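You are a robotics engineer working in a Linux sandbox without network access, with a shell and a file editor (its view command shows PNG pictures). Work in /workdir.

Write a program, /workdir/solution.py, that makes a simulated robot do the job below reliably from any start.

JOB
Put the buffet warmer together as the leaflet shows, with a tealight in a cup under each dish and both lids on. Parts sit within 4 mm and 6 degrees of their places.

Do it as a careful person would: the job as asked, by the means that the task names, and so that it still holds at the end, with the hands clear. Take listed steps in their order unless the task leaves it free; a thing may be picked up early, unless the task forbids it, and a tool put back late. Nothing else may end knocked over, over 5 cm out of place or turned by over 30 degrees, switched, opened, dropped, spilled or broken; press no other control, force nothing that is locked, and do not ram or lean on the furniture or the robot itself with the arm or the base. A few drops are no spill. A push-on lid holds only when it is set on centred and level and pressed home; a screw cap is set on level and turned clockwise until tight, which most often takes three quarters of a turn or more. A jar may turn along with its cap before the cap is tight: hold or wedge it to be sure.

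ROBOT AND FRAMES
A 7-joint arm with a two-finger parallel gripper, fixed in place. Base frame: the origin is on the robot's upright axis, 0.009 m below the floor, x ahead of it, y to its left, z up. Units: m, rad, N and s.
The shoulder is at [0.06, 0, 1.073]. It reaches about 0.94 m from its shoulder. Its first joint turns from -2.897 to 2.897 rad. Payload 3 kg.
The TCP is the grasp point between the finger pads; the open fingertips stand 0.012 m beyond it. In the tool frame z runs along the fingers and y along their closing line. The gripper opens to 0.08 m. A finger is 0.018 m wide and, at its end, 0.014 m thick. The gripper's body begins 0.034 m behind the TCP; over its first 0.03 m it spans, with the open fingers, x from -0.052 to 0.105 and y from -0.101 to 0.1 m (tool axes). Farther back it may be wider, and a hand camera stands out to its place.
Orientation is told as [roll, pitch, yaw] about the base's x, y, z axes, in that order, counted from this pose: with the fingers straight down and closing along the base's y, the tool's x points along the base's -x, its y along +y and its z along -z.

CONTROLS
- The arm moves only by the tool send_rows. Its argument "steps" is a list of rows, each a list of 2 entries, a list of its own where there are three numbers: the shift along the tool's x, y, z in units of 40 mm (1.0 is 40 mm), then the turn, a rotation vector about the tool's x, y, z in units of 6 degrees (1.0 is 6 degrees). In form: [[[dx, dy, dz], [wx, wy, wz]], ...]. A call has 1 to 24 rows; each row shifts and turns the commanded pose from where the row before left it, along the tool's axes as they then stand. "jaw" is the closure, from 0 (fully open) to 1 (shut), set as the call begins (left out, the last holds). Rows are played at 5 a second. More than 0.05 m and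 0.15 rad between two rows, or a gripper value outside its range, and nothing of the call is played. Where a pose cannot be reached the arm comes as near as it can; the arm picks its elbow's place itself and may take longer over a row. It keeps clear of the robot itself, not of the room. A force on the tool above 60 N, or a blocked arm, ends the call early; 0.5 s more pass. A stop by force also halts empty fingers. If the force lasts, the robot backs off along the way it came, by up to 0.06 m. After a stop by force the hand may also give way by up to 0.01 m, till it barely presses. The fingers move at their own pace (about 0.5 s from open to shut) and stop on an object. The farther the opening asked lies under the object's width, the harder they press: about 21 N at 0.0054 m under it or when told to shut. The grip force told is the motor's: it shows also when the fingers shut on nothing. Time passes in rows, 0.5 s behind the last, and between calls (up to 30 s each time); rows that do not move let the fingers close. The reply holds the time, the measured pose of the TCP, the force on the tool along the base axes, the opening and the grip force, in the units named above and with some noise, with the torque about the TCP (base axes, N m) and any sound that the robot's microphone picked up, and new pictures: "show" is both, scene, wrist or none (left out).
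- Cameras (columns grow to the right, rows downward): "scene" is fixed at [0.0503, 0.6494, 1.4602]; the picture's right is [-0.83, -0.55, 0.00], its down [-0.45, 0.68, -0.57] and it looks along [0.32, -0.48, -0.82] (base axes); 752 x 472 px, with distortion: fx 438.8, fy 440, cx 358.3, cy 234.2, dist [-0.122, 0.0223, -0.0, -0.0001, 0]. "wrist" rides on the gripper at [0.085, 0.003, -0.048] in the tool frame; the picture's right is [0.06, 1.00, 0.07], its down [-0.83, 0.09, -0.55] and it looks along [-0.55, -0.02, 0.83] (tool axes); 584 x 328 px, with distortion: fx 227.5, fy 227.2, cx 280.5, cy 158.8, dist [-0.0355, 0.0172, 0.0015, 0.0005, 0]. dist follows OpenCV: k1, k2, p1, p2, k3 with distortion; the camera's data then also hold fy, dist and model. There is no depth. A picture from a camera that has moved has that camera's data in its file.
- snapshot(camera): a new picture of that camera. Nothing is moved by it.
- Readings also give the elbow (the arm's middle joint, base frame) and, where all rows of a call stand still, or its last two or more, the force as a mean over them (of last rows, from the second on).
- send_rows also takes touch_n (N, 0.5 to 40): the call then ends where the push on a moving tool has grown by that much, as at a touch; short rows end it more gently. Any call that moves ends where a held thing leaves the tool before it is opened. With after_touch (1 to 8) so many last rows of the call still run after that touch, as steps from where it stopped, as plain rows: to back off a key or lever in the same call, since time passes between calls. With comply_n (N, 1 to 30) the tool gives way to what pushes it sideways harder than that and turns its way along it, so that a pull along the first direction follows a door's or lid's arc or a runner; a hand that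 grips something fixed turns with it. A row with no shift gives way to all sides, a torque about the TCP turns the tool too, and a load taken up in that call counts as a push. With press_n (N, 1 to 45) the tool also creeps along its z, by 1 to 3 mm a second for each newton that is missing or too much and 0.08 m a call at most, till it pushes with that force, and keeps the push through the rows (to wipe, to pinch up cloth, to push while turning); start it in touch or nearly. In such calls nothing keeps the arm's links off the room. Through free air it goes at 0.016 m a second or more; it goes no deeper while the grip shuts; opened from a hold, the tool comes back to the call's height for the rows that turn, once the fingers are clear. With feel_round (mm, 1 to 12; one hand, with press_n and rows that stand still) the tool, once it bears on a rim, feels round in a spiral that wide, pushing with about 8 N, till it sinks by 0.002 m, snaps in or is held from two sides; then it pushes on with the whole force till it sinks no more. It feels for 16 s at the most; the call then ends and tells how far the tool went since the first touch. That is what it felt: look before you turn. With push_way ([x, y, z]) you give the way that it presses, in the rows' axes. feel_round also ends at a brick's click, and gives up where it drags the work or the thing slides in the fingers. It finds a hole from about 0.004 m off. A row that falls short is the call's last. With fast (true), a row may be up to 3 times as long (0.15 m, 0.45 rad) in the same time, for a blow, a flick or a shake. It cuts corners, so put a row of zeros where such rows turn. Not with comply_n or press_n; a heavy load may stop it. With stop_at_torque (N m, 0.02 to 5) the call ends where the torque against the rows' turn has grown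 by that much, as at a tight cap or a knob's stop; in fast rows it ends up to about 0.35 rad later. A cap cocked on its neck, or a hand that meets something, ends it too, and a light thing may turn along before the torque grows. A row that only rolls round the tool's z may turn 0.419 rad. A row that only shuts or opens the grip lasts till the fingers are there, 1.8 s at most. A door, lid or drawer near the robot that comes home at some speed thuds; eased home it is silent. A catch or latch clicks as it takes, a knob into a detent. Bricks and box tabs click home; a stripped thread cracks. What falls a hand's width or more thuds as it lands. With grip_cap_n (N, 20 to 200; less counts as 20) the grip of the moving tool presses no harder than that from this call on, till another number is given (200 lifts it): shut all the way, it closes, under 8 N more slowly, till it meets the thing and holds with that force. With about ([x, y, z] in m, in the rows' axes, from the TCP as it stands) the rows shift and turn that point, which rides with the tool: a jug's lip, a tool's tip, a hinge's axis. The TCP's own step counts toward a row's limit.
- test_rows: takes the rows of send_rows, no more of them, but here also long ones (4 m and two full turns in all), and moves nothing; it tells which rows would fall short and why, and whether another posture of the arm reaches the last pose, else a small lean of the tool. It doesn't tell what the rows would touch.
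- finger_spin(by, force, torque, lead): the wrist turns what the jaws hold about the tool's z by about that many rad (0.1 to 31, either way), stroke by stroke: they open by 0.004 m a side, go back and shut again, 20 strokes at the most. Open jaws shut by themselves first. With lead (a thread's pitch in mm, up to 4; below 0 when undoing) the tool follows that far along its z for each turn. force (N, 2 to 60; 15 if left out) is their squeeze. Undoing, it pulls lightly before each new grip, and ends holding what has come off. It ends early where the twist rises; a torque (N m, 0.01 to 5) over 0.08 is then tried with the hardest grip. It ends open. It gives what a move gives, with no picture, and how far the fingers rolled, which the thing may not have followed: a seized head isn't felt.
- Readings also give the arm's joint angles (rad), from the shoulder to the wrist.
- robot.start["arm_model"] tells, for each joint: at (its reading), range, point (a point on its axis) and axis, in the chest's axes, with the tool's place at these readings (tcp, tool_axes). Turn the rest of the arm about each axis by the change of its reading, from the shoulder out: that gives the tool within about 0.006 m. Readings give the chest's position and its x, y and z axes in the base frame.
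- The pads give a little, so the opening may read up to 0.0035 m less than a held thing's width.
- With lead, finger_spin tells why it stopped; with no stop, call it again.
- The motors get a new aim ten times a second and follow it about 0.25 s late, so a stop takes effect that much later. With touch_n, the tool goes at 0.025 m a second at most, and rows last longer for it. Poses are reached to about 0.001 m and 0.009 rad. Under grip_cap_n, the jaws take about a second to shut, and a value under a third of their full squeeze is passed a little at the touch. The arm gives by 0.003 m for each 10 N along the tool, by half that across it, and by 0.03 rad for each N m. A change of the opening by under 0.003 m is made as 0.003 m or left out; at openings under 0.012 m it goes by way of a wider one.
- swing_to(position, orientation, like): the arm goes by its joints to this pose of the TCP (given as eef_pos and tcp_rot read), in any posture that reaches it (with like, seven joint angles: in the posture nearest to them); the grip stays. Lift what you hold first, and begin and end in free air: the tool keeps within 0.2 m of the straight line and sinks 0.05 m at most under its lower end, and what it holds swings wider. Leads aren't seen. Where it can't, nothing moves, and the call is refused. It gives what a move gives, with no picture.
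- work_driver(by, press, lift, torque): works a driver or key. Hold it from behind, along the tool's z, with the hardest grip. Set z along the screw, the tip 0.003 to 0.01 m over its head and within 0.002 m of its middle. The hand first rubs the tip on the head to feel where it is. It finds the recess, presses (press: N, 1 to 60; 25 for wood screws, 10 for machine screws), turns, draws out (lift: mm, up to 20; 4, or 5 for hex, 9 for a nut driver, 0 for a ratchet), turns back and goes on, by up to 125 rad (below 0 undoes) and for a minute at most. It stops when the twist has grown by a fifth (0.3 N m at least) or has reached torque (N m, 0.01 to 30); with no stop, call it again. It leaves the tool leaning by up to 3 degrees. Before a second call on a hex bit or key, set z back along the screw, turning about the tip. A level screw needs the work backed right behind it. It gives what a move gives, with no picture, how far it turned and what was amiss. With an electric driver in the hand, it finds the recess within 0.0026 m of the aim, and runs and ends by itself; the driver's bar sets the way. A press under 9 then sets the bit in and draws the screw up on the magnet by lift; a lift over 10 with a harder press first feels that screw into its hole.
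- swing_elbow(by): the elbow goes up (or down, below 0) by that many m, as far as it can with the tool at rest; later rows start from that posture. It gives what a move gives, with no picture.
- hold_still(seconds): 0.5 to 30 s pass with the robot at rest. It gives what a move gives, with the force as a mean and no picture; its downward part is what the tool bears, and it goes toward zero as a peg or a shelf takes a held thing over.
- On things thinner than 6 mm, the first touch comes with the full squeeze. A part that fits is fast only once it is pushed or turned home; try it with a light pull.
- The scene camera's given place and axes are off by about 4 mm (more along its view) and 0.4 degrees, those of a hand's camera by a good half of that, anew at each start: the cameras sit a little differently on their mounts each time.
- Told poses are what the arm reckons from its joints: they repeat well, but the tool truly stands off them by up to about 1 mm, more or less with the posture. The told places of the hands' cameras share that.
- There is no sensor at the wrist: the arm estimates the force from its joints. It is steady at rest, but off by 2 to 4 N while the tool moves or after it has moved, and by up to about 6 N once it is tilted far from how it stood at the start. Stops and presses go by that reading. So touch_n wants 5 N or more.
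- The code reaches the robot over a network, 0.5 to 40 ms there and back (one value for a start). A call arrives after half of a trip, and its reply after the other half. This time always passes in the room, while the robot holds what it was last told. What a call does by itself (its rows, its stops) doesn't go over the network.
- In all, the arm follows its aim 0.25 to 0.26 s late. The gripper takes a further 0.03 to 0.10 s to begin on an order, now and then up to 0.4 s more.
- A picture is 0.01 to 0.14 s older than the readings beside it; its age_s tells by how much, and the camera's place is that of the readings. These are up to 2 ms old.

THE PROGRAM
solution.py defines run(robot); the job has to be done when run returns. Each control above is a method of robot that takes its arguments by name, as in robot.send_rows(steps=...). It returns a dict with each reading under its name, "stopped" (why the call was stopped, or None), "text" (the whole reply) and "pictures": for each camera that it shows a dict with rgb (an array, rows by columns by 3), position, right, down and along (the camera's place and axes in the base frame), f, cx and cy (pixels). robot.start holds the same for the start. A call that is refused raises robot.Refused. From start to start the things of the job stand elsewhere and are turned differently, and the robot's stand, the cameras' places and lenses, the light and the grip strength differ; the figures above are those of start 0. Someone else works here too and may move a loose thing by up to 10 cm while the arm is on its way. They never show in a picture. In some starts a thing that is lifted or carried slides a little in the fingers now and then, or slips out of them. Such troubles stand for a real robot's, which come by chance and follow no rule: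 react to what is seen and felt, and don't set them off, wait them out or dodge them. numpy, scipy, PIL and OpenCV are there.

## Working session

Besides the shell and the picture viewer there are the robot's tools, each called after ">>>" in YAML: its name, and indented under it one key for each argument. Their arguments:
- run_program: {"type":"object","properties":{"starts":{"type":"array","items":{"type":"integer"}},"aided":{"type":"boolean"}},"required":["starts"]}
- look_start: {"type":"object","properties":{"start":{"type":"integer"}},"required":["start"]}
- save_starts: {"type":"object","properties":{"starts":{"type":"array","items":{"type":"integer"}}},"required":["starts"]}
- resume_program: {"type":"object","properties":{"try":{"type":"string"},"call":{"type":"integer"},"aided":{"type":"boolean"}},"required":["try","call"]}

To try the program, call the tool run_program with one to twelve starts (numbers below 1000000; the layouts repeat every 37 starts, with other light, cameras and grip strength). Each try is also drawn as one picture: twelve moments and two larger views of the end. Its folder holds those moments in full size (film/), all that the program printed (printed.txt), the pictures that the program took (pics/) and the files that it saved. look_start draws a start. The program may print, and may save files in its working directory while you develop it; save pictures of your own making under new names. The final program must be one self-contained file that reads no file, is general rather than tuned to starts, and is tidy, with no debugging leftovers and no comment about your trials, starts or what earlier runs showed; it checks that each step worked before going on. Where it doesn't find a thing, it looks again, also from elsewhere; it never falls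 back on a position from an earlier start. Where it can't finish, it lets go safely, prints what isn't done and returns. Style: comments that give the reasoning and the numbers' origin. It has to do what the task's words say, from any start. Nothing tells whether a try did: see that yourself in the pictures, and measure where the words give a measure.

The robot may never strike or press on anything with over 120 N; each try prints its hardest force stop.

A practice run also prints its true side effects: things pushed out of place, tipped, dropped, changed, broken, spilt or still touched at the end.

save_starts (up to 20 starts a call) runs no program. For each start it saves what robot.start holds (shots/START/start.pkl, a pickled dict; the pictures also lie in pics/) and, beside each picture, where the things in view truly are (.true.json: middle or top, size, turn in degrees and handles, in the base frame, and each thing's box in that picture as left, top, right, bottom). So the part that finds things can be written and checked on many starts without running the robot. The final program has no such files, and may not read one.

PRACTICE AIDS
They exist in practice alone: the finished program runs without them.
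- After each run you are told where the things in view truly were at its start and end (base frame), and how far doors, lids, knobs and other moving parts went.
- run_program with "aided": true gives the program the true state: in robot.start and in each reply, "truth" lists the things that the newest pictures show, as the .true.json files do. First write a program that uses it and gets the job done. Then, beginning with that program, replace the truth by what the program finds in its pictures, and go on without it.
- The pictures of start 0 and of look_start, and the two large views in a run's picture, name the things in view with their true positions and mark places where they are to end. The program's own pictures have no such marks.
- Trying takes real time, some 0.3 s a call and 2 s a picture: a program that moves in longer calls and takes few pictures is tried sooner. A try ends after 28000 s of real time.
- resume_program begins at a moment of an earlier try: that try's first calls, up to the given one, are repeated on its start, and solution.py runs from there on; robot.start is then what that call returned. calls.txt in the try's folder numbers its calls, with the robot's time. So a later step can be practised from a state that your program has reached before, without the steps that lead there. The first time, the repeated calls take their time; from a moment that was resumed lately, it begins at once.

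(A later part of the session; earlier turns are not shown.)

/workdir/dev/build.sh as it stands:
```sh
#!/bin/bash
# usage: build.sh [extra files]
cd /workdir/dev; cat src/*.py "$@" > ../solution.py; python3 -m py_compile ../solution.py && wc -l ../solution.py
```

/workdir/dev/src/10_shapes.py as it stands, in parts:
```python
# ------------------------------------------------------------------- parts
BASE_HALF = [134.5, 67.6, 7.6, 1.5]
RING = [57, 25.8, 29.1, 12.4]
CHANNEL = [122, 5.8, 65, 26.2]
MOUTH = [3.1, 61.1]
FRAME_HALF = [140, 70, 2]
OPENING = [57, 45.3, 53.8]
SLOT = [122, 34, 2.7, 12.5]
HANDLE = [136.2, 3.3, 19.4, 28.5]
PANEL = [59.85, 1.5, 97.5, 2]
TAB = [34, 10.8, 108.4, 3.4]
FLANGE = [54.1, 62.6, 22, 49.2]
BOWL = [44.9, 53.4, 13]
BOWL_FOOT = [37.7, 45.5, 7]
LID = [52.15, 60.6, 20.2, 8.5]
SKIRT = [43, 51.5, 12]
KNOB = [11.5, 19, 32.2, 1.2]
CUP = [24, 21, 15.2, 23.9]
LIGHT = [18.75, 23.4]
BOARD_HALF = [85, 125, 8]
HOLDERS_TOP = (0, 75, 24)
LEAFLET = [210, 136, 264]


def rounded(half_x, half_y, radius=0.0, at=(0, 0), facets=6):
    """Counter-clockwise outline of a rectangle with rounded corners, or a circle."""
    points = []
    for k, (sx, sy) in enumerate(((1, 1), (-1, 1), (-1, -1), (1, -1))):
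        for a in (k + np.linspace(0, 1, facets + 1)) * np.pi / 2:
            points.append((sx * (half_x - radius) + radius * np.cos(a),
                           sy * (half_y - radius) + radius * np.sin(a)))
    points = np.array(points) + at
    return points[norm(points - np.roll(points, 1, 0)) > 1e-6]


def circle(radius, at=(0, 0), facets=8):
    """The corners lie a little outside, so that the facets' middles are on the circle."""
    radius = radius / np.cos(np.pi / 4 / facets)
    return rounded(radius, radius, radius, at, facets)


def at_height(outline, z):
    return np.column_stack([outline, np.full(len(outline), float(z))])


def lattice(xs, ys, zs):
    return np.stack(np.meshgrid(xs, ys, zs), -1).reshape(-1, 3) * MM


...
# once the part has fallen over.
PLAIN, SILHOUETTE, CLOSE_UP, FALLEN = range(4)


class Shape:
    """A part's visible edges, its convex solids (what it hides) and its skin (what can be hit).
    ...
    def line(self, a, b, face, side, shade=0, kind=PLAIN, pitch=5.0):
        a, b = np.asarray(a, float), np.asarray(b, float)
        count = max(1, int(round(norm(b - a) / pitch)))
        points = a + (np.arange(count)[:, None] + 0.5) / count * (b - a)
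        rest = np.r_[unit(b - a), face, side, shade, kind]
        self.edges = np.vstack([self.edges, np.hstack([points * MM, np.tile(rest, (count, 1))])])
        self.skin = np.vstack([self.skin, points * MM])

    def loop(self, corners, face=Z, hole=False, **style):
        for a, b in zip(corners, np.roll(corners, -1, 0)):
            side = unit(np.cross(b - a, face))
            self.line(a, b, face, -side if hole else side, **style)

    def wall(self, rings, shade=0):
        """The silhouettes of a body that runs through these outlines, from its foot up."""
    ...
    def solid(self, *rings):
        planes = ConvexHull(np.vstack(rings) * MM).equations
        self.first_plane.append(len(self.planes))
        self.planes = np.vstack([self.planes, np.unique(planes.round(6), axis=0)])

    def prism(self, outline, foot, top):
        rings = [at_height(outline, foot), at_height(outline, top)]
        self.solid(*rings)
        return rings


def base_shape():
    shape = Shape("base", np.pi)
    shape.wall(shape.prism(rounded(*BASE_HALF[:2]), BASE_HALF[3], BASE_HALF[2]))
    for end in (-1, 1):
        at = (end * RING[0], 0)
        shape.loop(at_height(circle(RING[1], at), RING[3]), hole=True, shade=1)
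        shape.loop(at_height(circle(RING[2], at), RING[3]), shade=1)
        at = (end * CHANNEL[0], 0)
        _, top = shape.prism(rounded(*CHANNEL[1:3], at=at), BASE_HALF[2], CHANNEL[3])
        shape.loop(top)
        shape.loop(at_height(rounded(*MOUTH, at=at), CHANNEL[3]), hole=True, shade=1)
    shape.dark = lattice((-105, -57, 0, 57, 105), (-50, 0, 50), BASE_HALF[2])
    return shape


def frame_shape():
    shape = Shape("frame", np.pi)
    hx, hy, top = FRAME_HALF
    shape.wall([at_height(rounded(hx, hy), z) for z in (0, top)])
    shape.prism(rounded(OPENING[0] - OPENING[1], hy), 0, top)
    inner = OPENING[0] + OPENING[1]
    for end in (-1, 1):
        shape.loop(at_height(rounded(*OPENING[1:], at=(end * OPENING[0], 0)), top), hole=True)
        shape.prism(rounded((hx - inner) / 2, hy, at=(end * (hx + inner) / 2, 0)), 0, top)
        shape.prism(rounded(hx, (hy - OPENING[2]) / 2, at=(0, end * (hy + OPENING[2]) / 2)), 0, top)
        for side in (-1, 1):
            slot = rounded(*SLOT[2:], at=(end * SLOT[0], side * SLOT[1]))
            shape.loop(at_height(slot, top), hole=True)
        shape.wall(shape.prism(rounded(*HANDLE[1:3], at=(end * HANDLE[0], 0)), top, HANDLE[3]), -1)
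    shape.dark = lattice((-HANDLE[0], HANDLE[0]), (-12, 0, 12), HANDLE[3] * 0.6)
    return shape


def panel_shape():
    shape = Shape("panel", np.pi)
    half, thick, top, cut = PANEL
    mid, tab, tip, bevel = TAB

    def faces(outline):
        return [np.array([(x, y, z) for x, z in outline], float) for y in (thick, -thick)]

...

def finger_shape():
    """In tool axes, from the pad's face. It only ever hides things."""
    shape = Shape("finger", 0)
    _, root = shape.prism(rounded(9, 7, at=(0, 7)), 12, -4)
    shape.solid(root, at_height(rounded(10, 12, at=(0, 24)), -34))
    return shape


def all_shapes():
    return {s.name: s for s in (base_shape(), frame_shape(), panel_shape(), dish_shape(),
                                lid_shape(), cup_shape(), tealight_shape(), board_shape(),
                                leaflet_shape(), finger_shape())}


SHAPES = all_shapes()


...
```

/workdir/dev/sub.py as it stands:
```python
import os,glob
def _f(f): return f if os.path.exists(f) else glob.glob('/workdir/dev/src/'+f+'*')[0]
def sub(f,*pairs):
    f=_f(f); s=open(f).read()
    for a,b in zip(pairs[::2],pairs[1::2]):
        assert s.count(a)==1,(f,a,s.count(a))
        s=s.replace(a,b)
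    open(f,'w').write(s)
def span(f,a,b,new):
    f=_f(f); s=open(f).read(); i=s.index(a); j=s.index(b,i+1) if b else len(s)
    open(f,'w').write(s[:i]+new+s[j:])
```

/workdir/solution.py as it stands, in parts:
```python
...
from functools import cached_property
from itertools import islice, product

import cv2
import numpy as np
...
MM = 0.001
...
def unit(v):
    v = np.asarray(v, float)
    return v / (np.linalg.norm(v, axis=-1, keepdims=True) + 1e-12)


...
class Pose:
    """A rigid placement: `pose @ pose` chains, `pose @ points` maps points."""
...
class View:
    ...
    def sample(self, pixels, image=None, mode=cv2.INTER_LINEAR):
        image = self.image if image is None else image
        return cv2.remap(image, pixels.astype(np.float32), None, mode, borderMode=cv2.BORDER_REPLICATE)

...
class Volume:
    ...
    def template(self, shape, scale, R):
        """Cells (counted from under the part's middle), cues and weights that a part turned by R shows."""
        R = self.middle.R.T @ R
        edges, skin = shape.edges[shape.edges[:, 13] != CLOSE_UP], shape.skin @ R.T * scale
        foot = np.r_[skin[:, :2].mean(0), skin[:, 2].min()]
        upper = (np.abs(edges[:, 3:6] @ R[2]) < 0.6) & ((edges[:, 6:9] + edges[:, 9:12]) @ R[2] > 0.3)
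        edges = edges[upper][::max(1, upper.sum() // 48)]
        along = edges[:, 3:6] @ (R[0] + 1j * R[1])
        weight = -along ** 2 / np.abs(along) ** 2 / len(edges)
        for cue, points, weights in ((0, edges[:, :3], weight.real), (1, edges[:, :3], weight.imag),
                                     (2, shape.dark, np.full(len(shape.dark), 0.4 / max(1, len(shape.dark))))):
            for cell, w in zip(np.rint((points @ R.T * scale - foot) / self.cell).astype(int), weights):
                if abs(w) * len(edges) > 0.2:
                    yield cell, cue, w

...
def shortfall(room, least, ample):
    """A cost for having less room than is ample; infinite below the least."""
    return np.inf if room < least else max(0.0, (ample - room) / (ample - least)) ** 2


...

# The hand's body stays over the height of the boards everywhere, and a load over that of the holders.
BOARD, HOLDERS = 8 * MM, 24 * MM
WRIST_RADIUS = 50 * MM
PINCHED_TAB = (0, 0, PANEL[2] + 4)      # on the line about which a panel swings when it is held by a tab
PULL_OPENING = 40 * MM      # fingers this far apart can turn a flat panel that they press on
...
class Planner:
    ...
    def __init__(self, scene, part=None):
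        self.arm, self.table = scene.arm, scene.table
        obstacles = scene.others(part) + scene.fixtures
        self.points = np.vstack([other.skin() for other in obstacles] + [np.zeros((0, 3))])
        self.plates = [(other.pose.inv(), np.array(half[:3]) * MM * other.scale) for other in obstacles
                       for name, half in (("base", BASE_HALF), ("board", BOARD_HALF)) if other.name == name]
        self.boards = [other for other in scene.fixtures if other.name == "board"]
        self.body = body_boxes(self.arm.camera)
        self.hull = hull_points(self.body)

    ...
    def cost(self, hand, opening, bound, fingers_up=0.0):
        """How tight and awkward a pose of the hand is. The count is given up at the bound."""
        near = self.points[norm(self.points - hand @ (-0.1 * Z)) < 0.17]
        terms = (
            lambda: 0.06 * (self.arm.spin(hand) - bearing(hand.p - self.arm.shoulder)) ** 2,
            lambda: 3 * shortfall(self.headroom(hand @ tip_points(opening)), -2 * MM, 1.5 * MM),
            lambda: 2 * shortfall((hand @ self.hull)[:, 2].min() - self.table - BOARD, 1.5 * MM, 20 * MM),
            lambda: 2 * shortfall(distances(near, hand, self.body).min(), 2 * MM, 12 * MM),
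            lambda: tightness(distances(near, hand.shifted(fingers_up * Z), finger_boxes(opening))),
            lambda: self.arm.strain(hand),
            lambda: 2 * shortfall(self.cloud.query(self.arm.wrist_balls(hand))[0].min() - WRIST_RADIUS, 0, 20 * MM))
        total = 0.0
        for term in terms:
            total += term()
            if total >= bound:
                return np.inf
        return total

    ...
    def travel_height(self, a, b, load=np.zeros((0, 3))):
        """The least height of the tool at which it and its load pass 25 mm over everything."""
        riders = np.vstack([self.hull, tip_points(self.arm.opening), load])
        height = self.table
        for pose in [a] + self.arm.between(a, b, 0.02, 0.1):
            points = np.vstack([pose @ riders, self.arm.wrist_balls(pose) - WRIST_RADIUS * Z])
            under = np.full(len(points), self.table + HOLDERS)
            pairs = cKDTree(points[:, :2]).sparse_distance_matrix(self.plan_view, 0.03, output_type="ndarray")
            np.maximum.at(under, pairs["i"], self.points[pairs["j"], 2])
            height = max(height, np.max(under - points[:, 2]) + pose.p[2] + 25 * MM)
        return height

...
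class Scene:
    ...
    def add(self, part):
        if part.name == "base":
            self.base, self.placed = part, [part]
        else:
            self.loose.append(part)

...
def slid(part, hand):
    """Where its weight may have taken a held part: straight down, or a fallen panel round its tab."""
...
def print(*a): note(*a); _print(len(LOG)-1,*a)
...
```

```bash
cd /workdir/dev; cat src/20_vision.py
```

```text
# ------------------------------------------------------------------ seeing

# Lightness and two colour differences. The steel frame is often as light as the table,
# so colour counts for more than it would in plain RGB.
OPPONENT = np.array([[0.33, 0.34, 0.33], [1.0, -1.0, 0.0], [0.3, 0.3, -0.6]], np.float32)


class Mount:
    """How a camera truly sits against its told pose, in the camera's own axes."""

    def __init__(self, doubt_m, doubt_rad):
        self.error = np.zeros(6)
        self.doubt = np.repeat([doubt_m, doubt_rad], 3)


class View:
    """A picture with its camera. `hiders` are what rode with the hand when it was taken."""

    def __init__(self, picture, mount, hiders=()):
        self.rgb = np.asarray(picture["rgb"], np.uint8)
        self.image = cv2.GaussianBlur(self.rgb.astype(np.float32) @ OPPONENT.T, (0, 0), 0.6)
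        axes = np.column_stack([picture["right"], picture["down"], picture["along"]])
        self.told = Pose(picture["position"], Rotation.from_matrix(axes).as_matrix())
        self.focal = np.array([picture["f"], picture.get("fy", picture["f"])])
        self.centre = np.array([picture["cx"], picture["cy"]])
        self.dist = np.array(picture.get("dist", np.zeros(5)), float)
        self.size = np.array(self.rgb.shape[1::-1])
        self.mount = mount
        self.hiders = list(hiders)

    @property
    def pose(self):
        return self.told @ Pose(self.mount.error[:3], turn(self.mount.error[3:]))

    def project(self, points):
        """Pixels of these points; far outside the picture for what the lens cannot see."""
        local = self.pose.inv() @ points
        depth = np.maximum(local[..., 2], 1e-4)
        x, y = local[..., 0] / depth, local[..., 1] / depth
        r2 = x * x + y * y
        k1, k2, p1, p2, k3 = self.dist
        gain = 1 + r2 * (k1 + r2 * (k2 + r2 * k3))
        bent = np.stack([x * gain + 2 * p1 * x * y + p2 * (r2 + 2 * x * x),
                         y * gain + 2 * p2 * x * y + p1 * (r2 + 2 * y * y)], -1)
        # Well beyond the picture's corners the distortion formula folds back.
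        bent[r2 > 1.5 * np.sum((self.size / 2 / self.focal) ** 2)] = -9
        return bent * self.focal + self.centre

    def inside(self, pixels, border=2):
        return ((pixels >= border) & (pixels <= self.size - 1 - border)).all(-1)

    def sample(self, pixels, image=None, mode=cv2.INTER_LINEAR):
        image = self.image if image is None else image
        return cv2.remap(image, pixels.astype(np.float32), None, mode, borderMode=cv2.BORDER_REPLICATE)

    @cached_property
    def cues(self):
        """For each pixel: the edge through it (a complex number at twice its angle) and darkness."""
        slope = (cv2.Sobel(self.image, -1, 1, 0) + 1j * cv2.Sobel(self.image, -1, 0, 1)) / 4
        light = self.image[..., 0]
        edge = np.sum(slope ** 2, -1) / (light + 30) ** 2
        # Faint and strong edges count alike, down to twice the grain's slope of about 0.015.
        edge /= cv2.GaussianBlur(np.abs(edge), (0, 0), 1.5) + 0.03 ** 2
        dark = np.clip(2 - 2.5 * self.rgb.max(-1) / np.percentile(self.rgb.max(-1), 70), -0.5, 0.5)
        return cv2.GaussianBlur(np.dstack([edge.real, edge.imag, dark]).astype(np.float32), (0, 0), 1.1)


class Sighting:
    """The edge samples of one part that one view shows, and the edges found beside them."""

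    def __init__(self, part, view, others):
        self.part, self.view = part, view
        edges, R, eye = part.shape.edges, part.pose.R, view.pose.p
        points = part.pose @ (edges[:, :3] * part.scale)
        face, side = edges[:, 6:9] @ R.T, edges[:, 9:12] @ R.T
        face_seen = np.sum(face * (eye - points), 1) > 0
        side_seen = np.sum(side * (eye - points), 1) > 0
        close_up = (face_seen | side_seen) & (norm(part.middle() - eye) < 0.145)
        outline = face_seen != side_seen
        keep = np.choose(edges[:, 13].astype(int), (face_seen, outline, close_up, outline & (part.pose.tilt > 0.3)))
        keep = np.flatnonzero(keep & view.inside(view.project(points), 4))
        keep = keep[~part.blocks(points[keep], eye, -0.2 * MM)]
        for other in list(others) + view.hiders:
            if other is not part and len(keep):
                keep = keep[~other.blocks(points[keep], eye, 1.5 * MM)]
        self.index = keep
        # A light face stands out only while it is turned up to the room's lamps.
        self.tone = np.where((edges[keep, 12] > 0) & (face[keep, 2] < 0.5), 0, edges[keep, 12]).astype(int)
        # Beyond a silhouette lies the way of both normals; beyond a crease, that of the side.
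        self.outward = edges[keep, 9:12] + edges[keep, 6:9] * outline[keep, None]
        rays = unit(points[keep] - eye)
        self.on_dark = np.zeros(len(keep), bool)
        for other in others:
            if other is not part and other.name in ("panel", "base") and len(keep):
                self.on_dark |= other.blocks(points[keep], points[keep] + 0.4 * rays, 1.5 * MM)
        self.on_dark &= self.tone < 0
        # The lamps shine on a panel that lies flat, so that it may be lighter than its own shadow.
        self.shade = np.where(self.on_dark | is_flat(part), 0, self.tone)

    def points(self):
        return self.part.pose @ (self.part.shape.edges[self.index, :3] * self.part.scale)

    def match(self, reach):
        """Look up to `reach` pixels to each side of every sample for the edge that it stands for."""
        view, points, R = self.view, self.points(), self.part.pose.R
        pixels = view.project(points)
        along = view.project(points + 1e-4 * self.part.shape.edges[self.index, 3:6] @ R.T) - pixels
        # An edge that points at the camera is crowded into few pixels and counts for less.
        self.worth = np.clip(norm(along) * 50 / 4, 0.05, 1)
        along = unit(along)
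        # The true edges are rounded, so from close by they may lie 0.6 mm off the model's.
        self.slack = np.maximum(0.9, 0.6 * MM * view.focal[0] / norm(points - view.pose.p))
        across = along[:, ::-1] * (1, -1)
        outward = view.project(points + 1e-4 * self.outward @ R.T) - pixels
        across *= np.where(np.sum(across * outward, 1) < 0, -1, 1)[:, None]
        steps = np.arange(-reach - 1, reach + 1.01, 0.5)
        line = pixels[:, None] + steps[:, None] * across[:, None]
        profile = sum(view.sample(line + k * along[:, None], mode=cv2.INTER_CUBIC) for k in (-1.3, 0, 1.3)) / 3
        slope = profile[:, 2:] - profile[:, :-2]
        strength = norm(slope) / (profile[..., 0].mean(1, keepdims=True) + 30)
        strength[slope[..., 0] * self.shade[:, None] > 0] = 0
        left, mid, right = strength[:, :-2], strength[:, 1:-1], strength[:, 2:]
        steps = steps[2:-2]
        merit = np.sqrt(np.minimum(mid, 0.1)) * np.exp(-0.5 * (steps / (0.8 * reach)) ** 2)
        merit[(mid < left) | (mid <= right)] = 0
        best = np.arange(len(mid)), merit.argmax(1)
        a, b, c = left[best], mid[best], right[best]
        self.miss = steps[best[1]] + 0.25 * np.clip((c - a) / (2 * b - a - c + 1e-9), -1, 1)
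        self.strength = np.where(merit[best] > 0, b, 0)
        self.across = across
        self.found = pixels + self.miss[:, None] * across
        # Grain makes slopes of about 0.01 a pixel; true edges reach 0.03 and more.
        self.sure = np.clip((self.strength - 0.008) / 0.022, 0, 1)

    def votes(self):
        """How much each sample counts, and how much of that the picture confirms."""
        self.match(2.5)
        worth = self.worth * np.where(self.on_dark, 0.3, 1)
        return worth, worth * self.sure * np.clip(1.5 - np.abs(self.miss) / self.slack, 0, 1)

    def residuals(self):
        """Pixels by which each sample misses its edge, and their change with its place."""
        points = self.points()
        pixels = self.view.project(points[:, None] + 1e-5 * np.vstack([np.zeros(3), np.eye(3)]))
        miss = np.sum((pixels - self.found[:, None]) * self.across[:, None], -1)
        return points, miss[:, 0], (miss[:, 1:] - miss[:, :1]) / 1e-5


def sight(parts, views, others):
    found = [Sighting(part, view, others) for part in parts for view in views]
    return [s for s in found if len(s.index) >= 6]


def fit(parts, views, others, doubt, reaches=(5, 4, 3, 2, 1.5), about=None, calibrate=False):
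    """Move the parts so that their edges lie on those in the views (Gauss-Newton).

    `doubt` holds how far each of the six coordinates may be off at the outset: shift and turn
    in base axes, or in the frame `about`. With `calibrate`, the parts' common size and the
    camera's mounting are fitted along with them.
    """
    count, mount = 6 * len(parts), views[0].mount
    stiffness = np.r_[np.resize(doubt, count), 0.05, mount.doubt] ** -2.0
    drift = np.r_[np.zeros(count + 1), mount.error]
    size = count + 7 if calibrate else count
    for k, reach in enumerate(reaches):
        if k % 2 == 0:
            sightings = sight(parts, views, others)
        for s in sightings:
            s.match(reach)
        for _ in range(2):
            normal, pull = np.diag(stiffness), stiffness * drift
            for s in sightings:
                points, miss, slope = s.residuals()
                pivot, eye = about or Pose(s.part.pose.p), s.view.pose
                arm = points - pivot.p
                jacobian = np.hstack([slope @ pivot.R, np.cross(arm, slope) @ pivot.R,
                                      np.sum(slope * arm, 1, keepdims=True),
                                      -slope @ eye.R, -np.cross(points - eye.p, slope) @ eye.R])
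                # Edges are found to about half a pixel; strays fade out by the square.
                weight = s.sure * s.worth / (1 + (miss / (0.2 * reach ** 1.7 + 0.3)) ** 2) ** 2 / 0.5 ** 2
                where = np.r_[6 * parts.index(s.part) + np.arange(6), count + np.arange(7)]
                normal[np.ix_(where, where)] += jacobian.T @ (jacobian * weight[:, None])
                pull[where] += jacobian.T @ (weight * miss)
            step = -np.linalg.solve(normal[:size, :size], pull[:size])
            drift[:size] += step
            for part, move in zip(parts, step[:count].reshape(-1, 6)):
                pivot = about or Pose(part.pose.p)
                part.pose = part.pose.turned(pivot.R @ move[3:], pivot.p).shifted(pivot.R @ move[:3])
                part.scale *= 1 + (step[count] if calibrate else 0)
            mount.error = drift[count + 1:].copy()


def support(part, views, others):
    """The share of the part's visible edges that the views confirm; None if too few are in sight.

    Dark, light and plain edges count alike, so that a dish cannot pass for a lid without a knob.
    """
    hits, total = np.zeros((2, 3))
    for s in sight([part], views, others):
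        worth, confirmed = s.votes()
        hits += np.bincount(s.tone + 1, confirmed, 3)
        total += np.bincount(s.tone + 1, worth, 3)
    if total.sum() < 12:
        return None
    return float(np.average(hits / (total + 1), weights=np.minimum(total, 20)))


def weakest_support(part, views, others):
    """The support along the direction in space that has least of it.

    Straight edges in the room can bear out the long sides of an outline, but not its ends;
    and a chance match in a single view bears out no depth.
    """
    hits, total = np.zeros((3, 3)), 4 * np.eye(3)
    for s in sight([part], views, others):
        worth, confirmed = s.votes()
        ways = unit(s.residuals()[2])
        hits += ways.T * confirmed @ ways
        total += ways.T * worth @ ways
    return eigh(hits, total)[0][0]


def locate(part, views, others, doubt, about=None, also=()):
    """The best fit of a part near its pose, or `also` near these, and the support for it.

    Rims have two edges a few millimetres apart, and a fit may take one for the other. So unless
    it is plainly right it is begun anew from either side, and has to do clearly better there.
    """
    about = about or upright(part.pose.p, part.pose.yaw)
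    # Starts that move no edge by a millimetre, 50 mm from the pivot, would end the same.
    nudges = 0.75 * np.diag(doubt)[doubt * np.repeat([1, 0.05], 3) > MM]
    best, pose = 0.0, part.pose
    starts = [about @ Pose(nudge[:3], turn(nudge[3:])) @ about.inv() @ part.pose for nudge in (*nudges, *-nudges)]
    for start in (part.pose, *starts, *also):
        trial = part.moved_to(start)
        fit([trial], views, others, doubt, about=about)
        share = support(trial, views, others)
        if share is None and start is part.pose and not also:
            return part.pose, None
        if (share or 0) > best + 0.04:
            best, pose = share, trial.pose
        if best > 0.85:
            break
    return pose, best


def locate_edge_on(panel, view, others, hand, also):
    """The pose of a panel in the hand. Seen edge-on, it hardly shows how far it has slid down.

    So the starts keep their heights, and are rated more strictly than by `support`: half by
    silhouettes that fit to 0.4 pixels, and half by creases that stand well out of the grain.
    """
    best, pose = 0.0, panel.pose
    for start in (panel.pose, *also):
        trial = panel.moved_to(start)
        fit([trial], [view], others, (MM, 0.3 * MM, 0.2 * MM, 0.003, 0.02, 0.001), about=hand)
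        for s in sight([trial], [view], others):
            crease = panel.shape.edges[s.index, 13] == CLOSE_UP
            worth = s.votes()[0] * s.slack * ~crease
            sharp = s.sure * np.exp(-0.5 * (s.miss / 0.4) ** 2)
            plain = np.clip((s.strength - 0.008) / 0.08, 0, 1) * np.clip(1.5 - np.abs(s.miss) / s.slack, 0, 1)
            merit = (sharp @ worth / (worth.sum() + 1) + plain @ crease / (crease.sum() + 1)) / 2
            # A true slide gains 0.2 to 0.3 by this measure, a chance match up to 0.06.
            merit -= 0.12 * (start is not panel.pose)
            if merit > best:
                best, pose = merit, trial.pose
    return pose


def relief(part, views, others):
    """How deep the darkest mark on a round part's top is, in the view that shows it best."""
    radius, height = part.shape.skin.max(0)[1:] * part.scale
    disc = lattice(np.arange(-15, 16), np.arange(-15, 16), 0) / (20 * MM)
    disc = disc[norm(disc) < 0.75]
    points = part.pose @ (disc * radius + height * Z)
    smooth = np.polynomial.polynomial.polyvander2d(disc[:, 0], disc[:, 1], (2, 2))
    depths = []
    for view in views:
        eye, pixels = view.pose.p, view.project(points)
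        if (unit(eye - points[0]) @ part.pose.R[:, 2] > 0.4 and view.inside(pixels).all()
                and not any(other.blocks(points, eye, MM).any() for other in others + view.hiders)):
            light = view.sample(pixels[None], cv2.GaussianBlur(view.image[..., 0], (0, 0), 0.7))[0]
            marks = smooth @ np.linalg.lstsq(smooth, light, rcond=None)[0] - light
            depths.append(marks.max() / (light.mean() + 10))
    # A wick or a cup's inside gives about 0.15, a bare foot 0.02; an unseen end counts as neither.
    return max(depths, default=0.05)


def true_way_up(part, views, others):
    """The outline of a cup or tealight is the same either way up, but its foot is bare."""
    flipped = part.moved_to(part.pose.turned(np.pi * part.pose.R[:, 0], part.middle()))
    return max(part, flipped, key=lambda guess: relief(guess, views, others)).pose
```

```bash
cd /workdir/dev; cat src/40_arm.py; grep -nE "BASE_HALF|RING\b|CHANNEL|MOUTH|FRAME_HALF|[^_]OPENING\[|SLOT|HANDLE|PANEL\b|\bTAB\b|FLANGE|BOWL|\bLID\b|SKIRT|KNOB|\bCUP\b|\bLIGHT\b|BOARD_HALF|HOLDERS_TOP|LEAFLET" src/[2-7]*.py; head -30 dims.py
```

```text
# --------------------------------------------------------------------- arm

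DOWN = np.diag([-1.0, 1.0, -1.0])       # the tool's axes at roll, pitch and yaw 0
ROW_SHIFT, ROW_TURN, ROWS_PER_CALL = 0.04, np.radians(6), 24
STILL = [[0, 0, 0], [0, 0, 0]]
FULL_OPENING = 0.08


class Setback(Exception):
    """A step did not go as planned; it may be tried again."""


def hand_pose(p, yaw, lean=0.0, roll=0.0):
    """The hand with its camera looking along `yaw`; `lean` points the fingers that way too."""
    return Pose(p, turn(yaw * Z) @ turn(roll * X) @ turn(-lean * Y) @ DOWN)


def split_turn(R):
    """The yaw of an upright hand and the shortest tilt from it to R, in that hand's axes."""
    axis = np.cross(-Z, R[:, 2])
    tilt = unit(axis) * np.arctan2(norm(axis), -R[2, 2])
    plumb = turn(-tilt) @ R
    return bearing(-plumb[:, 0]), tilt @ plumb


def shortfall(room, least, ample):
    """A cost for having less room than is ample; infinite below the least."""
    return np.inf if room < least else max(0.0, (ample - room) / (ample - least)) ** 2


class Arm:
    """Moves the tool along straight lines and keeps the latest readings."""

    def __init__(self, robot):
        self.robot = robot
        model = robot.start["arm_model"]
        point, axis = np.array(model["point"]), unit(model["axis"])
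        self.limits = np.array(model["range"])
        self.shoulder = point[1] + robot.start["chest position"]
        upper, fore, hand = point[3] - point[1], point[5] - point[3], model["tcp"] - point[5]
        self.links = norm(upper), norm(fore)
        self.cranks = np.arccos(unit(upper) @ axis[2]), np.arccos(unit(fore) @ axis[4])
        self.wrist = hand @ axis[6], norm(np.cross(hand, axis[6]))
        self.load_width = 0.0   # the opening on what is held
        self.take(robot.start)
        self.camera = self.pose.inv() @ robot.start["pictures"]["wrist"]["position"]

    def take(self, reply):
        self.reply = reply
        self.pose = Pose(reply["eef_pos"], Rotation.from_euler("xyz", reply["tcp_rot"]).as_matrix() @ DOWN)
        self.force = np.array(reply["contact_force"], float)
        self.opening = reply["gripper_width"]
        self.joints = np.array(reply["joint angles"], float)

    def posture(self, pose):
        """Joint angles for a pose, with the elbow straight up, and how much reach is left."""
        (upper, fore), z = self.links, pose.R[:, 2]
        forearm = unit((pose.p - self.shoulder) * (1, 1, 0))
        # The wrist is cranked toward the forearm, whose direction in turn depends on the wrist.
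        for _ in range(8):
            crank = unit(forearm - z * (forearm @ z))
            wrist = pose.p - self.wrist[0] * z - self.wrist[1] * crank - self.shoulder
            span, out = norm(wrist), heading(bearing(wrist))
            bend = np.arccos(np.clip((span ** 2 - upper ** 2 - fore ** 2) / (2 * upper * fore), -1, 1))
            q2 = (np.arccos(wrist[2] / span) - self.cranks[0]
                  - np.arctan2(fore * np.sin(bend), upper + fore * np.cos(bend)))
            q4 = bend + sum(self.cranks)
            forearm = out * np.sin(q2 + q4) + Z * np.cos(q2 + q4)
        hinge, level = unit(np.cross(forearm, z)), np.cross(Z, out)
        q5 = np.arctan2(np.cross(level, hinge) @ forearm, level @ hinge)
        q7 = np.arctan2(np.cross(hinge, pose.R[:, 1]) @ z, hinge @ pose.R[:, 1])
        middle = self.limits[6].mean()
        q = np.array([bearing(wrist), q2, 0, q4, q5, np.arccos(forearm @ z), middle + wrap(q7 - middle)])
        return q, upper + fore - span

    def strain(self, pose):
        """A cost for poses near the arm's limits; infinite for those beyond them."""
        q, spare = self.posture(pose)
        to_stop = np.minimum(q - self.limits[:, 0], self.limits[:, 1] - q).min()
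        # A leaning hand has to be able to come upright, too, without the last joint passing its stop.
        if abs(bearing(pose.p - self.shoulder) - self.spin(pose) - q[6]) > np.pi:
            return np.inf
        # Joints 5 and 7 line up where joint 6 is 0; near there the wrist may flip over.
        return (shortfall(spare, 2 * MM, 14 * MM) + shortfall(to_stop, 0.08, 0.3)
                + shortfall(q[5], 0.15, 0.35) + shortfall(1.5 - abs(q[4]), 0, 0.6)
                + shortfall(-pose.R[2, 2], 0.3, 0.55))

    def wrist_balls(self, pose):
        """The middles of the balls that the wrist may fill; the forearm joins it from one side.

        The arm picks its elbow's place itself. That swings the forearm by up to 0.3 rad, and the
        wrist round the tool by the more, the nearer forearm and tool are to one line.
        """
        q, _ = self.posture(pose)
        play = np.arctan2(0.3, np.sin(q[5]))
        hinge = np.array([(self.wrist[1], side, -self.wrist[0]) for side in (0, 0.04, 0.08)])
        return np.vstack([pose @ Pose(R=turn((swing - q[6]) * Z)) @ hinge for swing in (-play, 0, play)])

    def drawn_in(self, pose):
        """The pose, shifted toward the arm's axis until 15 mm of reach are left."""
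        lack = max(0, 15 * MM - self.posture(pose)[1])
        return pose.shifted(-lack * unit((pose.p - self.shoulder) * (1, 1, 0)))

    def spin(self, pose):
        """The hand's yaw, counted so that the last joint need not pass its stop."""
        middle = bearing(pose.p - self.shoulder) - self.limits[6].mean()
        return middle + wrap(split_turn(pose.R)[0] - middle)

    def between(self, a, b, stride=0.04, twist=0.12):
        """Poses from a (left out) to b, at most a stride and a twist apart."""
        yaws = self.spin(a), self.spin(b)
        tilts = split_turn(a.R)[1], split_turn(b.R)[1]
        swing = np.hypot(yaws[1] - yaws[0], norm(tilts[1] - tilts[0]))
        count = int(np.ceil(max(norm(b.p - a.p) / stride, swing / twist, 1e-6)))
        way = [Pose(a.p + s * (b.p - a.p),
                    turn((yaws[0] + s * (yaws[1] - yaws[0])) * Z) @ DOWN
                    @ turn(tilts[0] + s * (tilts[1] - tilts[0])))
               for s in np.arange(1, count) / count]
        # Turning a leaning hand swings the wrist about, perhaps farther out than at either end.
        return [self.drawn_in(pose) if swing > 0.2 else pose for pose in way] + [b]

    def play(self, poses, rest=1, show=None, **options):
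        """Run through these poses, one a row. Returns why the arm stopped early, or None."""
        rows = []
        for a, b in zip([self.pose] + poses, poses):
            step = a.inv() @ b
            # A row may shift by 50 mm at most.
            count = 1 + int(norm(step.p) / 0.048)
            shift = (step.p / count / ROW_SHIFT).tolist()
            rows += [[shift, [0, 0, 0]]] * (count - 1) + [[shift, (rotvec(step.R) / ROW_TURN).tolist()]]
        rows += [STILL] * rest
        while rows:
            steps, rows = rows[:ROWS_PER_CALL], rows[ROWS_PER_CALL:]
            if show and not rows:
                options["show"] = show
            self.take(self.robot.send_rows(steps=steps, **options))
            if self.reply["stopped"]:
                break
        return self.reply["stopped"]

    def move(self, *goals, stride=0.04, twist=0.12, **options):
        poses = []
        for a, b in zip((self.pose,) + goals, goals):
            poses += self.between(a, b, stride, twist)
        return self.play(poses, **options)

    def has_lost_load(self):
        # A panel that has slid to the very tips still reads two thirds of its width.
        return self.load_width > 0 and self.opening < 0.45 * self.load_width

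    def check_hold(self):
        if self.has_lost_load():
            raise Setback("the part slipped out of the fingers")

    def go(self, goal, **options):
        """A move through free air: it has to arrive, and with its load."""
        if norm(goal.p - self.pose.p) > 2 * MM or norm(rotvec(goal.R @ self.pose.R.T)) > 0.02:
            stopped = self.move(goal, **options)
            self.check_hold()
            # At full stretch the arm may fall a little short without having met anything.
            if norm(goal.p - self.pose.p) > (6 * MM if stopped else 20 * MM):
                raise Setback("the hand met something" if stopped else "the hand's aim is out of reach")

    def settle(self, goal, point):
        """Bring a point that rides with the hand to within 0.4 mm of where the goal puts it.

        The joints stick until their aim is about 1 mm or 0.009 rad ahead, so the error is fed
        back a few times, and turns below that are made up for by shifting.
        """
        local = goal.inv() @ point
        for _ in range(5):
            error = point - self.pose @ local
            askew = norm(rotvec(goal.R @ self.pose.R.T)) > 0.008
            if not askew and norm(error * (1, 1, 0.5)) < 0.4 * MM:
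                break
            if self.move(goal if askew else self.pose.shifted(error), stride=0.01):
                break

    def unwind(self, pose):
        """If the wrist has flipped over or the elbow has snapped through, swing to this pose's usual posture."""
        flipped = norm((self.joints - self.posture(self.drawn_in(self.pose))[0])[4:]) > 1.8
        pose = self.drawn_in(pose)
        if (flipped or self.joints[3] < sum(self.cranks)) and self.strain(pose) < np.inf:
            angles = Rotation.from_matrix(pose.R @ DOWN).as_euler("xyz")
            self.take(self.robot.swing_to(position=pose.p.tolist(), orientation=angles.tolist(),
                                          like=self.posture(pose)[0].tolist()))

    def grip(self, opening, rest=3, **options):
        self.play([], rest, jaw=float(np.clip(1 - opening / FULL_OPENING, 0, 1)), **options)



src/50_plan.py:22:PINCHED_TAB = (0, 0, PANEL[2] + 4)      # on the line about which a panel swings when it is held by a tab
src/50_plan.py:125:    shoulder = Pose(PANEL[2] * MM * part.scale * Z, np.column_stack([Z, np.cross(face, Z), face]))
src/50_plan.py:129:        hand = hand_pose(side * TAB[0] * MM * part.scale * Y, yaw, -out * np.cos(yaw))
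src/50_plan.py:132:        hand = hand.shifted(-((hand @ pad)[:, 2].min() + (PANEL[1] + below) * MM) * Z)
src/50_plan.py:133:        low = (hand @ pad)[(hand @ pad)[:, 2] < (PANEL[1] - 0.5) * MM]
src/50_plan.py:134:        yield shoulder @ hand.shifted((1.2 * MM - low[:, 0].min()) * X), 2 * TAB[1], 6 * 0.72 ** below
src/50_plan.py:183:    near_rim, far_rim = ((side * out * FLANGE[:3] + FLANGE[3] * Z) * MM * part.scale for side in (1, -1))
src/50_plan.py:195:                       for name, half in (("base", BASE_HALF), ("board", BOARD_HALF)) if other.name == name]
src/50_plan.py:252:        lying = Pose(np.array([0, PANEL[2] / 2, PANEL[1]]) * MM * panel.scale, turn(np.pi / 2 * X))
src/50_plan.py:254:            place = Seat(board, upright(np.array(HOLDERS_TOP) * MM * board.scale, yaw) @ lying)
src/50_plan.py:271:        core = Part("panel", panel.pose @ Pose(4 * MM * Z), panel.scale * (1 - 4 / PANEL[0]))
src/60_scene.py:172:                 for length in (PANEL[2], TAB[2]) if is_flat(part)]
src/60_scene.py:269:        corners = [(base.at(x * BASE_HALF[0], y * BASE_HALF[1], 0), bearing(base.pose.R @ (-x, -y, 0)))
from lib import *
import sys,time
KEYS='BASE_HALF RING CHANNEL MOUTH FRAME_HALF OPENING SLOT HANDLE PANEL TAB FLANGE BOWL BOWL_FOOT LID KNOB CUP LIGHT'.split()
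for k in KEYS: setattr(S,k,[float(v) for v in getattr(S,k)])
idx=[(k,i) for k in KEYS for i in range(len(getattr(S,k)))]
runs=[]
for r in sys.argv[1:]:
    L=pickle.load(open(f'../runs/{r}/log.pkl','rb'))
    parts=truth_parts(truth_of(int(r.split('start')[1]))); m=Mount(.003,.005)
    V=[View(o['pictures']['wrist'],m) for t,o in L[1:] if 'wrist' in o['pictures'] and t!='jaw']
    runs.append((r,parts,[p.pose for p in parts],V,m,parts[0].scale)); del L
    fit(parts,V,parts,[.0005,.0005,.0005,.002,.002,.01],(8,6,4,3),True)
D0=np.array([getattr(S,k)[i] for k,i in idx]); nd=len(idx)
for it,reach in enumerate((3,3,2.5,2,2,1.5,1.5,1.5)):
    sh=S.all_shapes(); dE={n:np.zeros((len(s.edges),3,nd)) for n,s in sh.items()}
    if it in(0,4):
        for j,(k,i) in enumerate(idx):
            getattr(S,k)[i]+=.01; s2=S.all_shapes(); getattr(S,k)[i]-=.01
            for n in sh: dE[n][:,:,j]=(s2[n].edges[:,:3]-sh[n].edges[:,:3])/.01
        DE=dE
    Hd=np.eye(nd)/2**2; gd=Hd@(np.array([getattr(S,k)[i] for k,i in idx])-D0); back=[]
    for r,parts,P0,V,m,s0 in runs:
        for p in parts: p.shape=sh[p.name]
        c=6*len(parts); n=c+7+6*len(V)
        st=np.r_[np.resize([.0007,.0007,.0005,.003,.003,.01],c),.001,m.doubt,np.resize([.0003]*3+[.0005]*3,6*len(V))]**-2.
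        for v in V:
            if not hasattr(v,'t0'): v.t0=v.told; v.e=np.zeros(6)
        x=np.r_[np.ravel([np.r_[a.pose.p-b.p,rotvec(a.pose.R@b.R.T)] for a,b in zip(parts,P0)]),parts[0].scale/s0-1,m.error,np.ravel([v.e for v in V])]
        H=np.zeros((n+nd,n+nd)); H[:n,:n]=np.diag(st); g=np.r_[st*x,np.zeros(nd)]; res=[]
        for s in sight(parts,V,parts):
```

```bash
cd /workdir/dev; rm -rf /tmp/src044; cp -r src /tmp/src044; cat /tmp/src044/*.py > /tmp/old044.py; cat > /tmp/e.py <<'E'
from sub import *
p='src/10_shapes.py'; s=open(p).read()
a=s.index('# ------------------------------------------------------------------- parts'); b=s.index('def rounded(')
s=s[:a]+'''# ------------------------------------------------------------------- parts

# The parts' measures in mm, taken from pictures of them. A kit may be some percent off these
# sizes; its factor is measured on the base. Each part's origin lies under its middle, with z up.
# `half` is half the size along x and y, `at` the distance from the middle, `foot` and `top` are
# heights. An outline with three numbers has round corners, and the third is their radius.
BASE = Measures(half=(134.5, 67.6), foot=1.5, top=7.6)
RING = Measures(at=57, inner=25.8, outer=29.1, top=12.4)                    # on the base, for a cup
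CHANNEL = Measures(at=122, half=(5.8, 65), mouth=(3.1, 61.1), top=26.2)     # on the base, for a panel
PANEL = Measures(half=(59.85, 1.5), top=97.5, bevel=2)
TAB = Measures(at=34, half=10.8, top=108.4, bevel=3.4)                      # on a panel's top edge
FRAME = Measures(half=(140, 70), top=2)
SLOT = Measures(at=(122, 34), half=(2.7, 12.5))                             # in the frame, for a tab
WINDOW = Measures(at=57, half=(45.3, 53.8))                                 # in the frame, for a dish
HANDLE = Measures(at=136.2, half=(3.3, 19.4), top=28.5)                     # on the frame's ends
DISH = Measures(rim=(54.1, 62.6, 22), mouth=(44.9, 53.4, 13), floor=(37.7, 45.5, 7), under_rim=46.9, top=49.2)
LID = Measures(rim=(52.15, 60.6, 20.2), skirt=(43, 51.5, 12), under_rim=7.5, top=8.5)
KNOB = Measures(radius=11.5, foot=19, top=32.2, bevel=1.2)                  # on a lid
CUP = Measures(outer=24, inner=21, floor=23.9, top=15.2)
TEALIGHT = Measures(radius=18.75, top=23.4)
BOARD = Measures(half=(85, 125), top=8)                                     # the panels come on it,
HOLDERS = Measures(at=(0, 75), top=24)                                      # in four slotted holders
LEAFLET = Measures(half=210, back=136, top=264)


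'''+s[b:]
a=s.index('def base_shape'); b=s.index('def finger_shape')
s=s[:a]+'''def base_shape():
    shape = Shape("base", np.pi)
    shape.wall(shape.prism(rounded(*BASE.half), BASE.foot, BASE.top))
    for end in (-1, 1):
        at = (end * RING.at, 0)
        shape.loop(at_height(circle(RING.inner, at), RING.top), hole=True, shade=1)
        shape.loop(at_height(circle(RING.outer, at), RING.top), shade=1)
        at = (end * CHANNEL.at, 0)
        _, top = shape.prism(rounded(*CHANNEL.half, at=at), BASE.top, CHANNEL.top)
        shape.loop(top)
        shape.loop(at_height(rounded(*CHANNEL.mouth, at=at), CHANNEL.top), hole=True, shade=1)
    shape.dark = lattice((-105, -57, 0, 57, 105), (-50, 0, 50), BASE.top)
    return shape


def frame_shape():
    shape = Shape("frame", np.pi)
    (hx, hy), (wx, wy), top = FRAME.half, WINDOW.half, FRAME.top
    shape.wall([at_height(rounded(hx, hy), z) for z in (0, top)])
    shape.prism(rounded(WINDOW.at - wx, hy), 0, top)
    inner = WINDOW.at + wx
    for end in (-1, 1):
        shape.loop(at_height(rounded(wx, wy, at=(end * WINDOW.at, 0)), top), hole=True)
        shape.prism(rounded((hx - inner) / 2, hy, at=(end * (hx + inner) / 2, 0)), 0, top)
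        shape.prism(rounded(hx, (hy - wy) / 2, at=(0, end * (hy + wy) / 2)), 0, top)
        for side in (-1, 1):
            slot = rounded(*SLOT.half, at=np.multiply(SLOT.at, (end, side)))
            shape.loop(at_height(slot, top), hole=True)
        shape.wall(shape.prism(rounded(*HANDLE.half, at=(end * HANDLE.at, 0)), top, HANDLE.top), -1)
    shape.dark = lattice((-HANDLE.at, HANDLE.at), (-12, 0, 12), HANDLE.top * 0.6)
    return shape


def panel_shape():
    shape = Shape("panel", np.pi)
    (half, thick), top, cut = PANEL.half, PANEL.top, PANEL.bevel

    def faces(outline):
        return [np.array([(x, y, z) for x, z in outline], float) for y in (thick, -thick)]

    def tab_at(x):
        side = [(TAB.half, top), (TAB.half, TAB.top - TAB.bevel), (TAB.half - TAB.bevel, TAB.top)]
        return [(x + out, z) for out, z in side] + [(x - out, z) for out, z in side[::-1]]

    body = [(-half, top), (-half, cut), (cut - half, 0), (half - cut, 0), (half, cut), (half, top)]
    front, back = faces(body + tab_at(TAB.at) + tab_at(-TAB.at))
    shape.wall([front, back], -1)
    shape.edges[shape.edges[:, 2] == 0, KIND] = FALLEN      # while it stands, its foot is lost in its shadow
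    # A held panel is seen edge-on, and only the creases across its edge tell if it has slid.
    sides = unit(np.cross(np.roll(front, -1, 0) - front, -Y))
    for k, corner in enumerate(front):
        shape.line(corner * (1, 0.7, 1), corner * (1, -0.7, 1), sides[k], sides[k - 1], 0, CLOSE_UP, 0.7)
    for outline in (body, tab_at(TAB.at), tab_at(-TAB.at)):
        shape.solid(*faces(outline))
    shape.skin = np.vstack([shape.skin, lattice(np.linspace(-half, half, 13), 0, np.linspace(0, top, 11))])
    shape.dark = np.vstack([lattice((-52, -26, 0, 26, 52), 0, (30, 62, 90)), lattice((-TAB.at, TAB.at), 0, top + 5)])
    return shape


def dish_shape():
    shape = Shape("dish", np.pi)
    under, rim = shape.prism(rounded(*DISH.rim), DISH.under_rim, DISH.top)
    shape.loop(rim)
    shape.loop(under[::-1], face=-Z, kind=SILHOUETTE)
    foot, mouth = at_height(rounded(*DISH.floor), 0), at_height(rounded(*DISH.mouth), DISH.top)
    shape.loop(mouth, hole=True)
    shape.solid(foot, mouth)
    shape.loop(foot[::-1], face=-Z, kind=SILHOUETTE)
    return shape


def lid_shape():
    shape = Shape("lid", np.pi)
    shape.loop(shape.prism(rounded(*LID.rim), LID.under_rim, LID.top)[1])
    profile = ((KNOB.bevel, KNOB.foot), (0, KNOB.foot + KNOB.bevel), (0, KNOB.top - KNOB.bevel), (KNOB.bevel, KNOB.top))
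    rings = [at_height(circle(KNOB.radius - less, facets=5), z) for less, z in profile]
    shape.wall(rings, -1)
    shape.solid(*rings)
    shape.skin = np.vstack([shape.skin, at_height(rounded(*LID.skirt), 0) * MM])
    shape.dark = lattice((-5, 5), (-5, 5), KNOB.top - 3)
    return shape


def cup_shape():
    shape = Shape("cup", 0)
    foot, rim = at_height(circle(CUP.floor), 0), at_height(circle(CUP.outer), CUP.top)
    shape.solid(foot, rim)
    shape.wall([foot, rim])
    shape.loop(foot[::-1], face=-Z)
    shape.loop(rim)
    shape.loop(at_height(circle(CUP.inner), CUP.top), hole=True)
    return shape


def tealight_shape():
    shape = Shape("tealight", 0)
    foot, top = shape.prism(circle(TEALIGHT.radius), 0, TEALIGHT.top)
    shape.wall([foot, top])
    shape.loop(foot[::-1], face=-Z)
    shape.loop(top, shade=1)
    return shape


def board_shape():
    shape = Shape("board", 2 * np.pi)
    foot, top = shape.prism(rounded(*BOARD.half), 0, BOARD.top)
    shape.loop(top)
    # Each holder is a pair of ribs, 24 mm long and 12 mm apart; they stand in two rows, 50 mm apart.
    ribs = lattice(np.outer((-1, 1), np.arange(28, 53, 6)), HOLDERS.at[1] + np.add.outer((-25, 25), (-6, 6)),
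                   (16, HOLDERS.top))
    shape.skin = np.vstack([shape.skin, foot * MM, ribs])
    return shape


def leaflet_shape():
    """A sheet that leans back on its stand. The hand's camera sees its lower edge and the sides."""
    shape = Shape("leaflet", 2 * np.pi)
    half, up = LEAFLET.half, np.array([0, LEAFLET.back, LEAFLET.top])
    shape.line(-half * X, half * X, Z, -Y)
    for side in (-X, X):
        shape.line(half * side, half * side + up / 2, unit(np.cross(X, up)), side, shade=1)
    shape.solid([half * side + s * up + d * Y for side in (-X, X) for s in (0, 1) for d in (0, 1)])
    shape.skin = np.array([x * X + s * up for x in np.linspace(-half, half, 29) for s in np.linspace(0, 1, 21)]) * MM
    return shape


'''+s[b:]
open(p,'w').write(s)
sub('10','''def all_shapes():
    return {s.name: s for s in (base_shape(), frame_shape(), panel_shape(), dish_shape(),
                                lid_shape(), cup_shape(), tealight_shape(), board_shape(),
                                leaflet_shape(), finger_shape())}


SHAPES = all_shapes()
''','''SHAPES = {shape.name: shape for shape in (
    base_shape(), frame_shape(), panel_shape(), dish_shape(), lid_shape(), cup_shape(), tealight_shape(),
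    board_shape(), leaflet_shape(), finger_shape())}
''',
'''PLAIN, SILHOUETTE, CLOSE_UP, FALLEN = range(4)
''','''PLAIN, SILHOUETTE, CLOSE_UP, FALLEN = range(4)
# The columns of an edge sample.
PLACE, ALONG, FACE, SIDE, SHADE, KIND = slice(0, 3), slice(3, 6), slice(6, 9), slice(9, 12), 12, 13
''')
sub('00','''from itertools import islice, product
''','''from itertools import islice, product
from types import SimpleNamespace as Measures
''')
sub('20','(edges[:, :3] * part.scale)','(edges[:, PLACE] * part.scale)',
'edges[:, 6:9] @ R.T, edges[:, 9:12] @ R.T','edges[:, FACE] @ R.T, edges[:, SIDE] @ R.T',
'edges[:, 13].astype(int)','edges[:, KIND].astype(int)',
'np.where((edges[keep, 12] > 0) & (face[keep, 2] < 0.5), 0, edges[keep, 12])','np.where((edges[keep, SHADE] > 0) & (face[keep, 2] < 0.5), 0, edges[keep, SHADE])',
'edges[keep, 9:12] + edges[keep, 6:9]','edges[keep, SIDE] + edges[keep, FACE]',
'edges[self.index, :3]','edges[self.index, PLACE]','edges[self.index, 3:6]','edges[self.index, ALONG]',
'edges[s.index, 13]','edges[s.index, KIND]')
sub('30','shape.edges[:, 13]','shape.edges[:, KIND]','np.abs(edges[:, 3:6] @ R[2])','np.abs(edges[:, ALONG] @ R[2])',
'(edges[:, 6:9] + edges[:, 9:12])','(edges[:, FACE] + edges[:, SIDE])','along = edges[:, 3:6] @','along = edges[:, ALONG] @',
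'((0, edges[:, :3], weight.real), (1, edges[:, :3], weight.imag),','((0, edges[:, PLACE], weight.real), (1, edges[:, PLACE], weight.imag),')
sub('50','''# The hand's body stays over the height of the boards everywhere, and a load over that of the holders.
BOARD, HOLDERS = 8 * MM, 24 * MM
WRIST_RADIUS = 50 * MM
''','''WRIST_RADIUS = 50 * MM
''',
'(0, 0, PANEL[2] + 4)      #','(0, 0, PANEL.top + 4)     #',
'Pose(PANEL[2] * MM * part.scale * Z,','Pose(PANEL.top * MM * part.scale * Z,',
'side * TAB[0] * MM','side * TAB.at * MM','(PANEL[1] + below)','(PANEL.half[1] + below)','(PANEL[1] - 0.5)','(PANEL.half[1] - 0.5)',
'2 * TAB[1]','2 * TAB.half','out * FLANGE[:3] + FLANGE[3] * Z','out * DISH.rim + DISH.top * Z',
'''np.array(half[:3]) * MM * other.scale) for other in obstacles
                       for name, half in (("base", BASE_HALF), ("board", BOARD_HALF))''','''np.r_[plate.half, plate.top] * MM * other.scale) for other in obstacles
                       for name, plate in (("base", BASE), ("board", BOARD))''',
'[0, PANEL[2] / 2, PANEL[1]]','[0, PANEL.top / 2, PANEL.half[1]]','np.array(HOLDERS_TOP)','np.r_[HOLDERS.at, HOLDERS.top]',
'4 / PANEL[0]','4 / PANEL.half[0]',
'''            lambda: 2 * shortfall((hand @ self.hull)[:, 2].min() - self.table - BOARD, 1.5 * MM, 20 * MM),''',
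'''            # The hand's body stays over the height of the boards everywhere.
            lambda: 2 * shortfall((hand @ self.hull)[:, 2].min() - self.table - BOARD.top * MM, 1.5 * MM, 20 * MM),''',
'self.table + HOLDERS)','self.table + HOLDERS.top * MM)')
sub('60','(PANEL[2], TAB[2])','(PANEL.top, TAB.top)','x * BASE_HALF[0], y * BASE_HALF[1]','x * BASE.half[0], y * BASE.half[1]')
E
PYTHONPATH=. python3 /tmp/e.py; ./build.sh; cat > /tmp/cmp.py <<'E'
import importlib.util,numpy as np
def load(p,n):
    sp=importlib.util.spec_from_file_location(n,p); m=importlib.util.module_from_spec(sp); sp.loader.exec_module(m); return m
A=load('/tmp/old044.py','a'); B=load('/workdir/solution.py','b')
for n in A.SHAPES:
    a,b=A.SHAPES[n],B.SHAPES[n]
    print(n,[ (getattr(a,k).shape==getattr(b,k).shape and np.allclose(getattr(a,k),getattr(b,k))) for k in ('edges','planes','skin','dark')], a.first_plane==b.first_plane)
E
python3 /tmp/cmp.py; grep -nE "BOARD\b|HOLDERS\b|_HALF|edges\[[^]]*[0-9]+\]" ../solution.py; awk 'length>120' ../solution.py
```

```text
2088 ../solution.py
base [True, True, True, True] True
frame [True, True, True, True] True
panel [True, True, True, True] True
dish [True, True, True, True] True
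lid [True, True, True, True] True
cup [True, True, True, True] True
tealight [True, True, True, True] True
board [True, True, True, True] True
leaflet [True, True, True, True] True
finger [True, True, True, True] True
119:BOARD = Measures(half=(85, 125), top=8)                                     # the panels come on it,
120:HOLDERS = Measures(at=(0, 75), top=24)                                      # in four slotted holders
259:    shape.edges[shape.edges[:, 2] == 0, KIND] = FALLEN      # while it stands, its foot is lost in its shadow
317:    foot, top = shape.prism(rounded(*BOARD.half), 0, BOARD.top)
320:    ribs = lattice(np.outer((-1, 1), np.arange(28, 53, 6)), HOLDERS.at[1] + np.add.outer((-25, 25), (-6, 6)),
321:                   (16, HOLDERS.top))
1178:                       for name, plate in (("base", BASE), ("board", BOARD)) if other.name == name]
1197:            lambda: 2 * shortfall((hand @ self.hull)[:, 2].min() - self.table - BOARD.top * MM, 1.5 * MM, 20 * MM),
1238:            place = Seat(board, upright(np.r_[HOLDERS.at, HOLDERS.top] * MM * board.scale, yaw) @ lying)
1302:            under = np.full(len(points), self.table + HOLDERS.top * MM)
```

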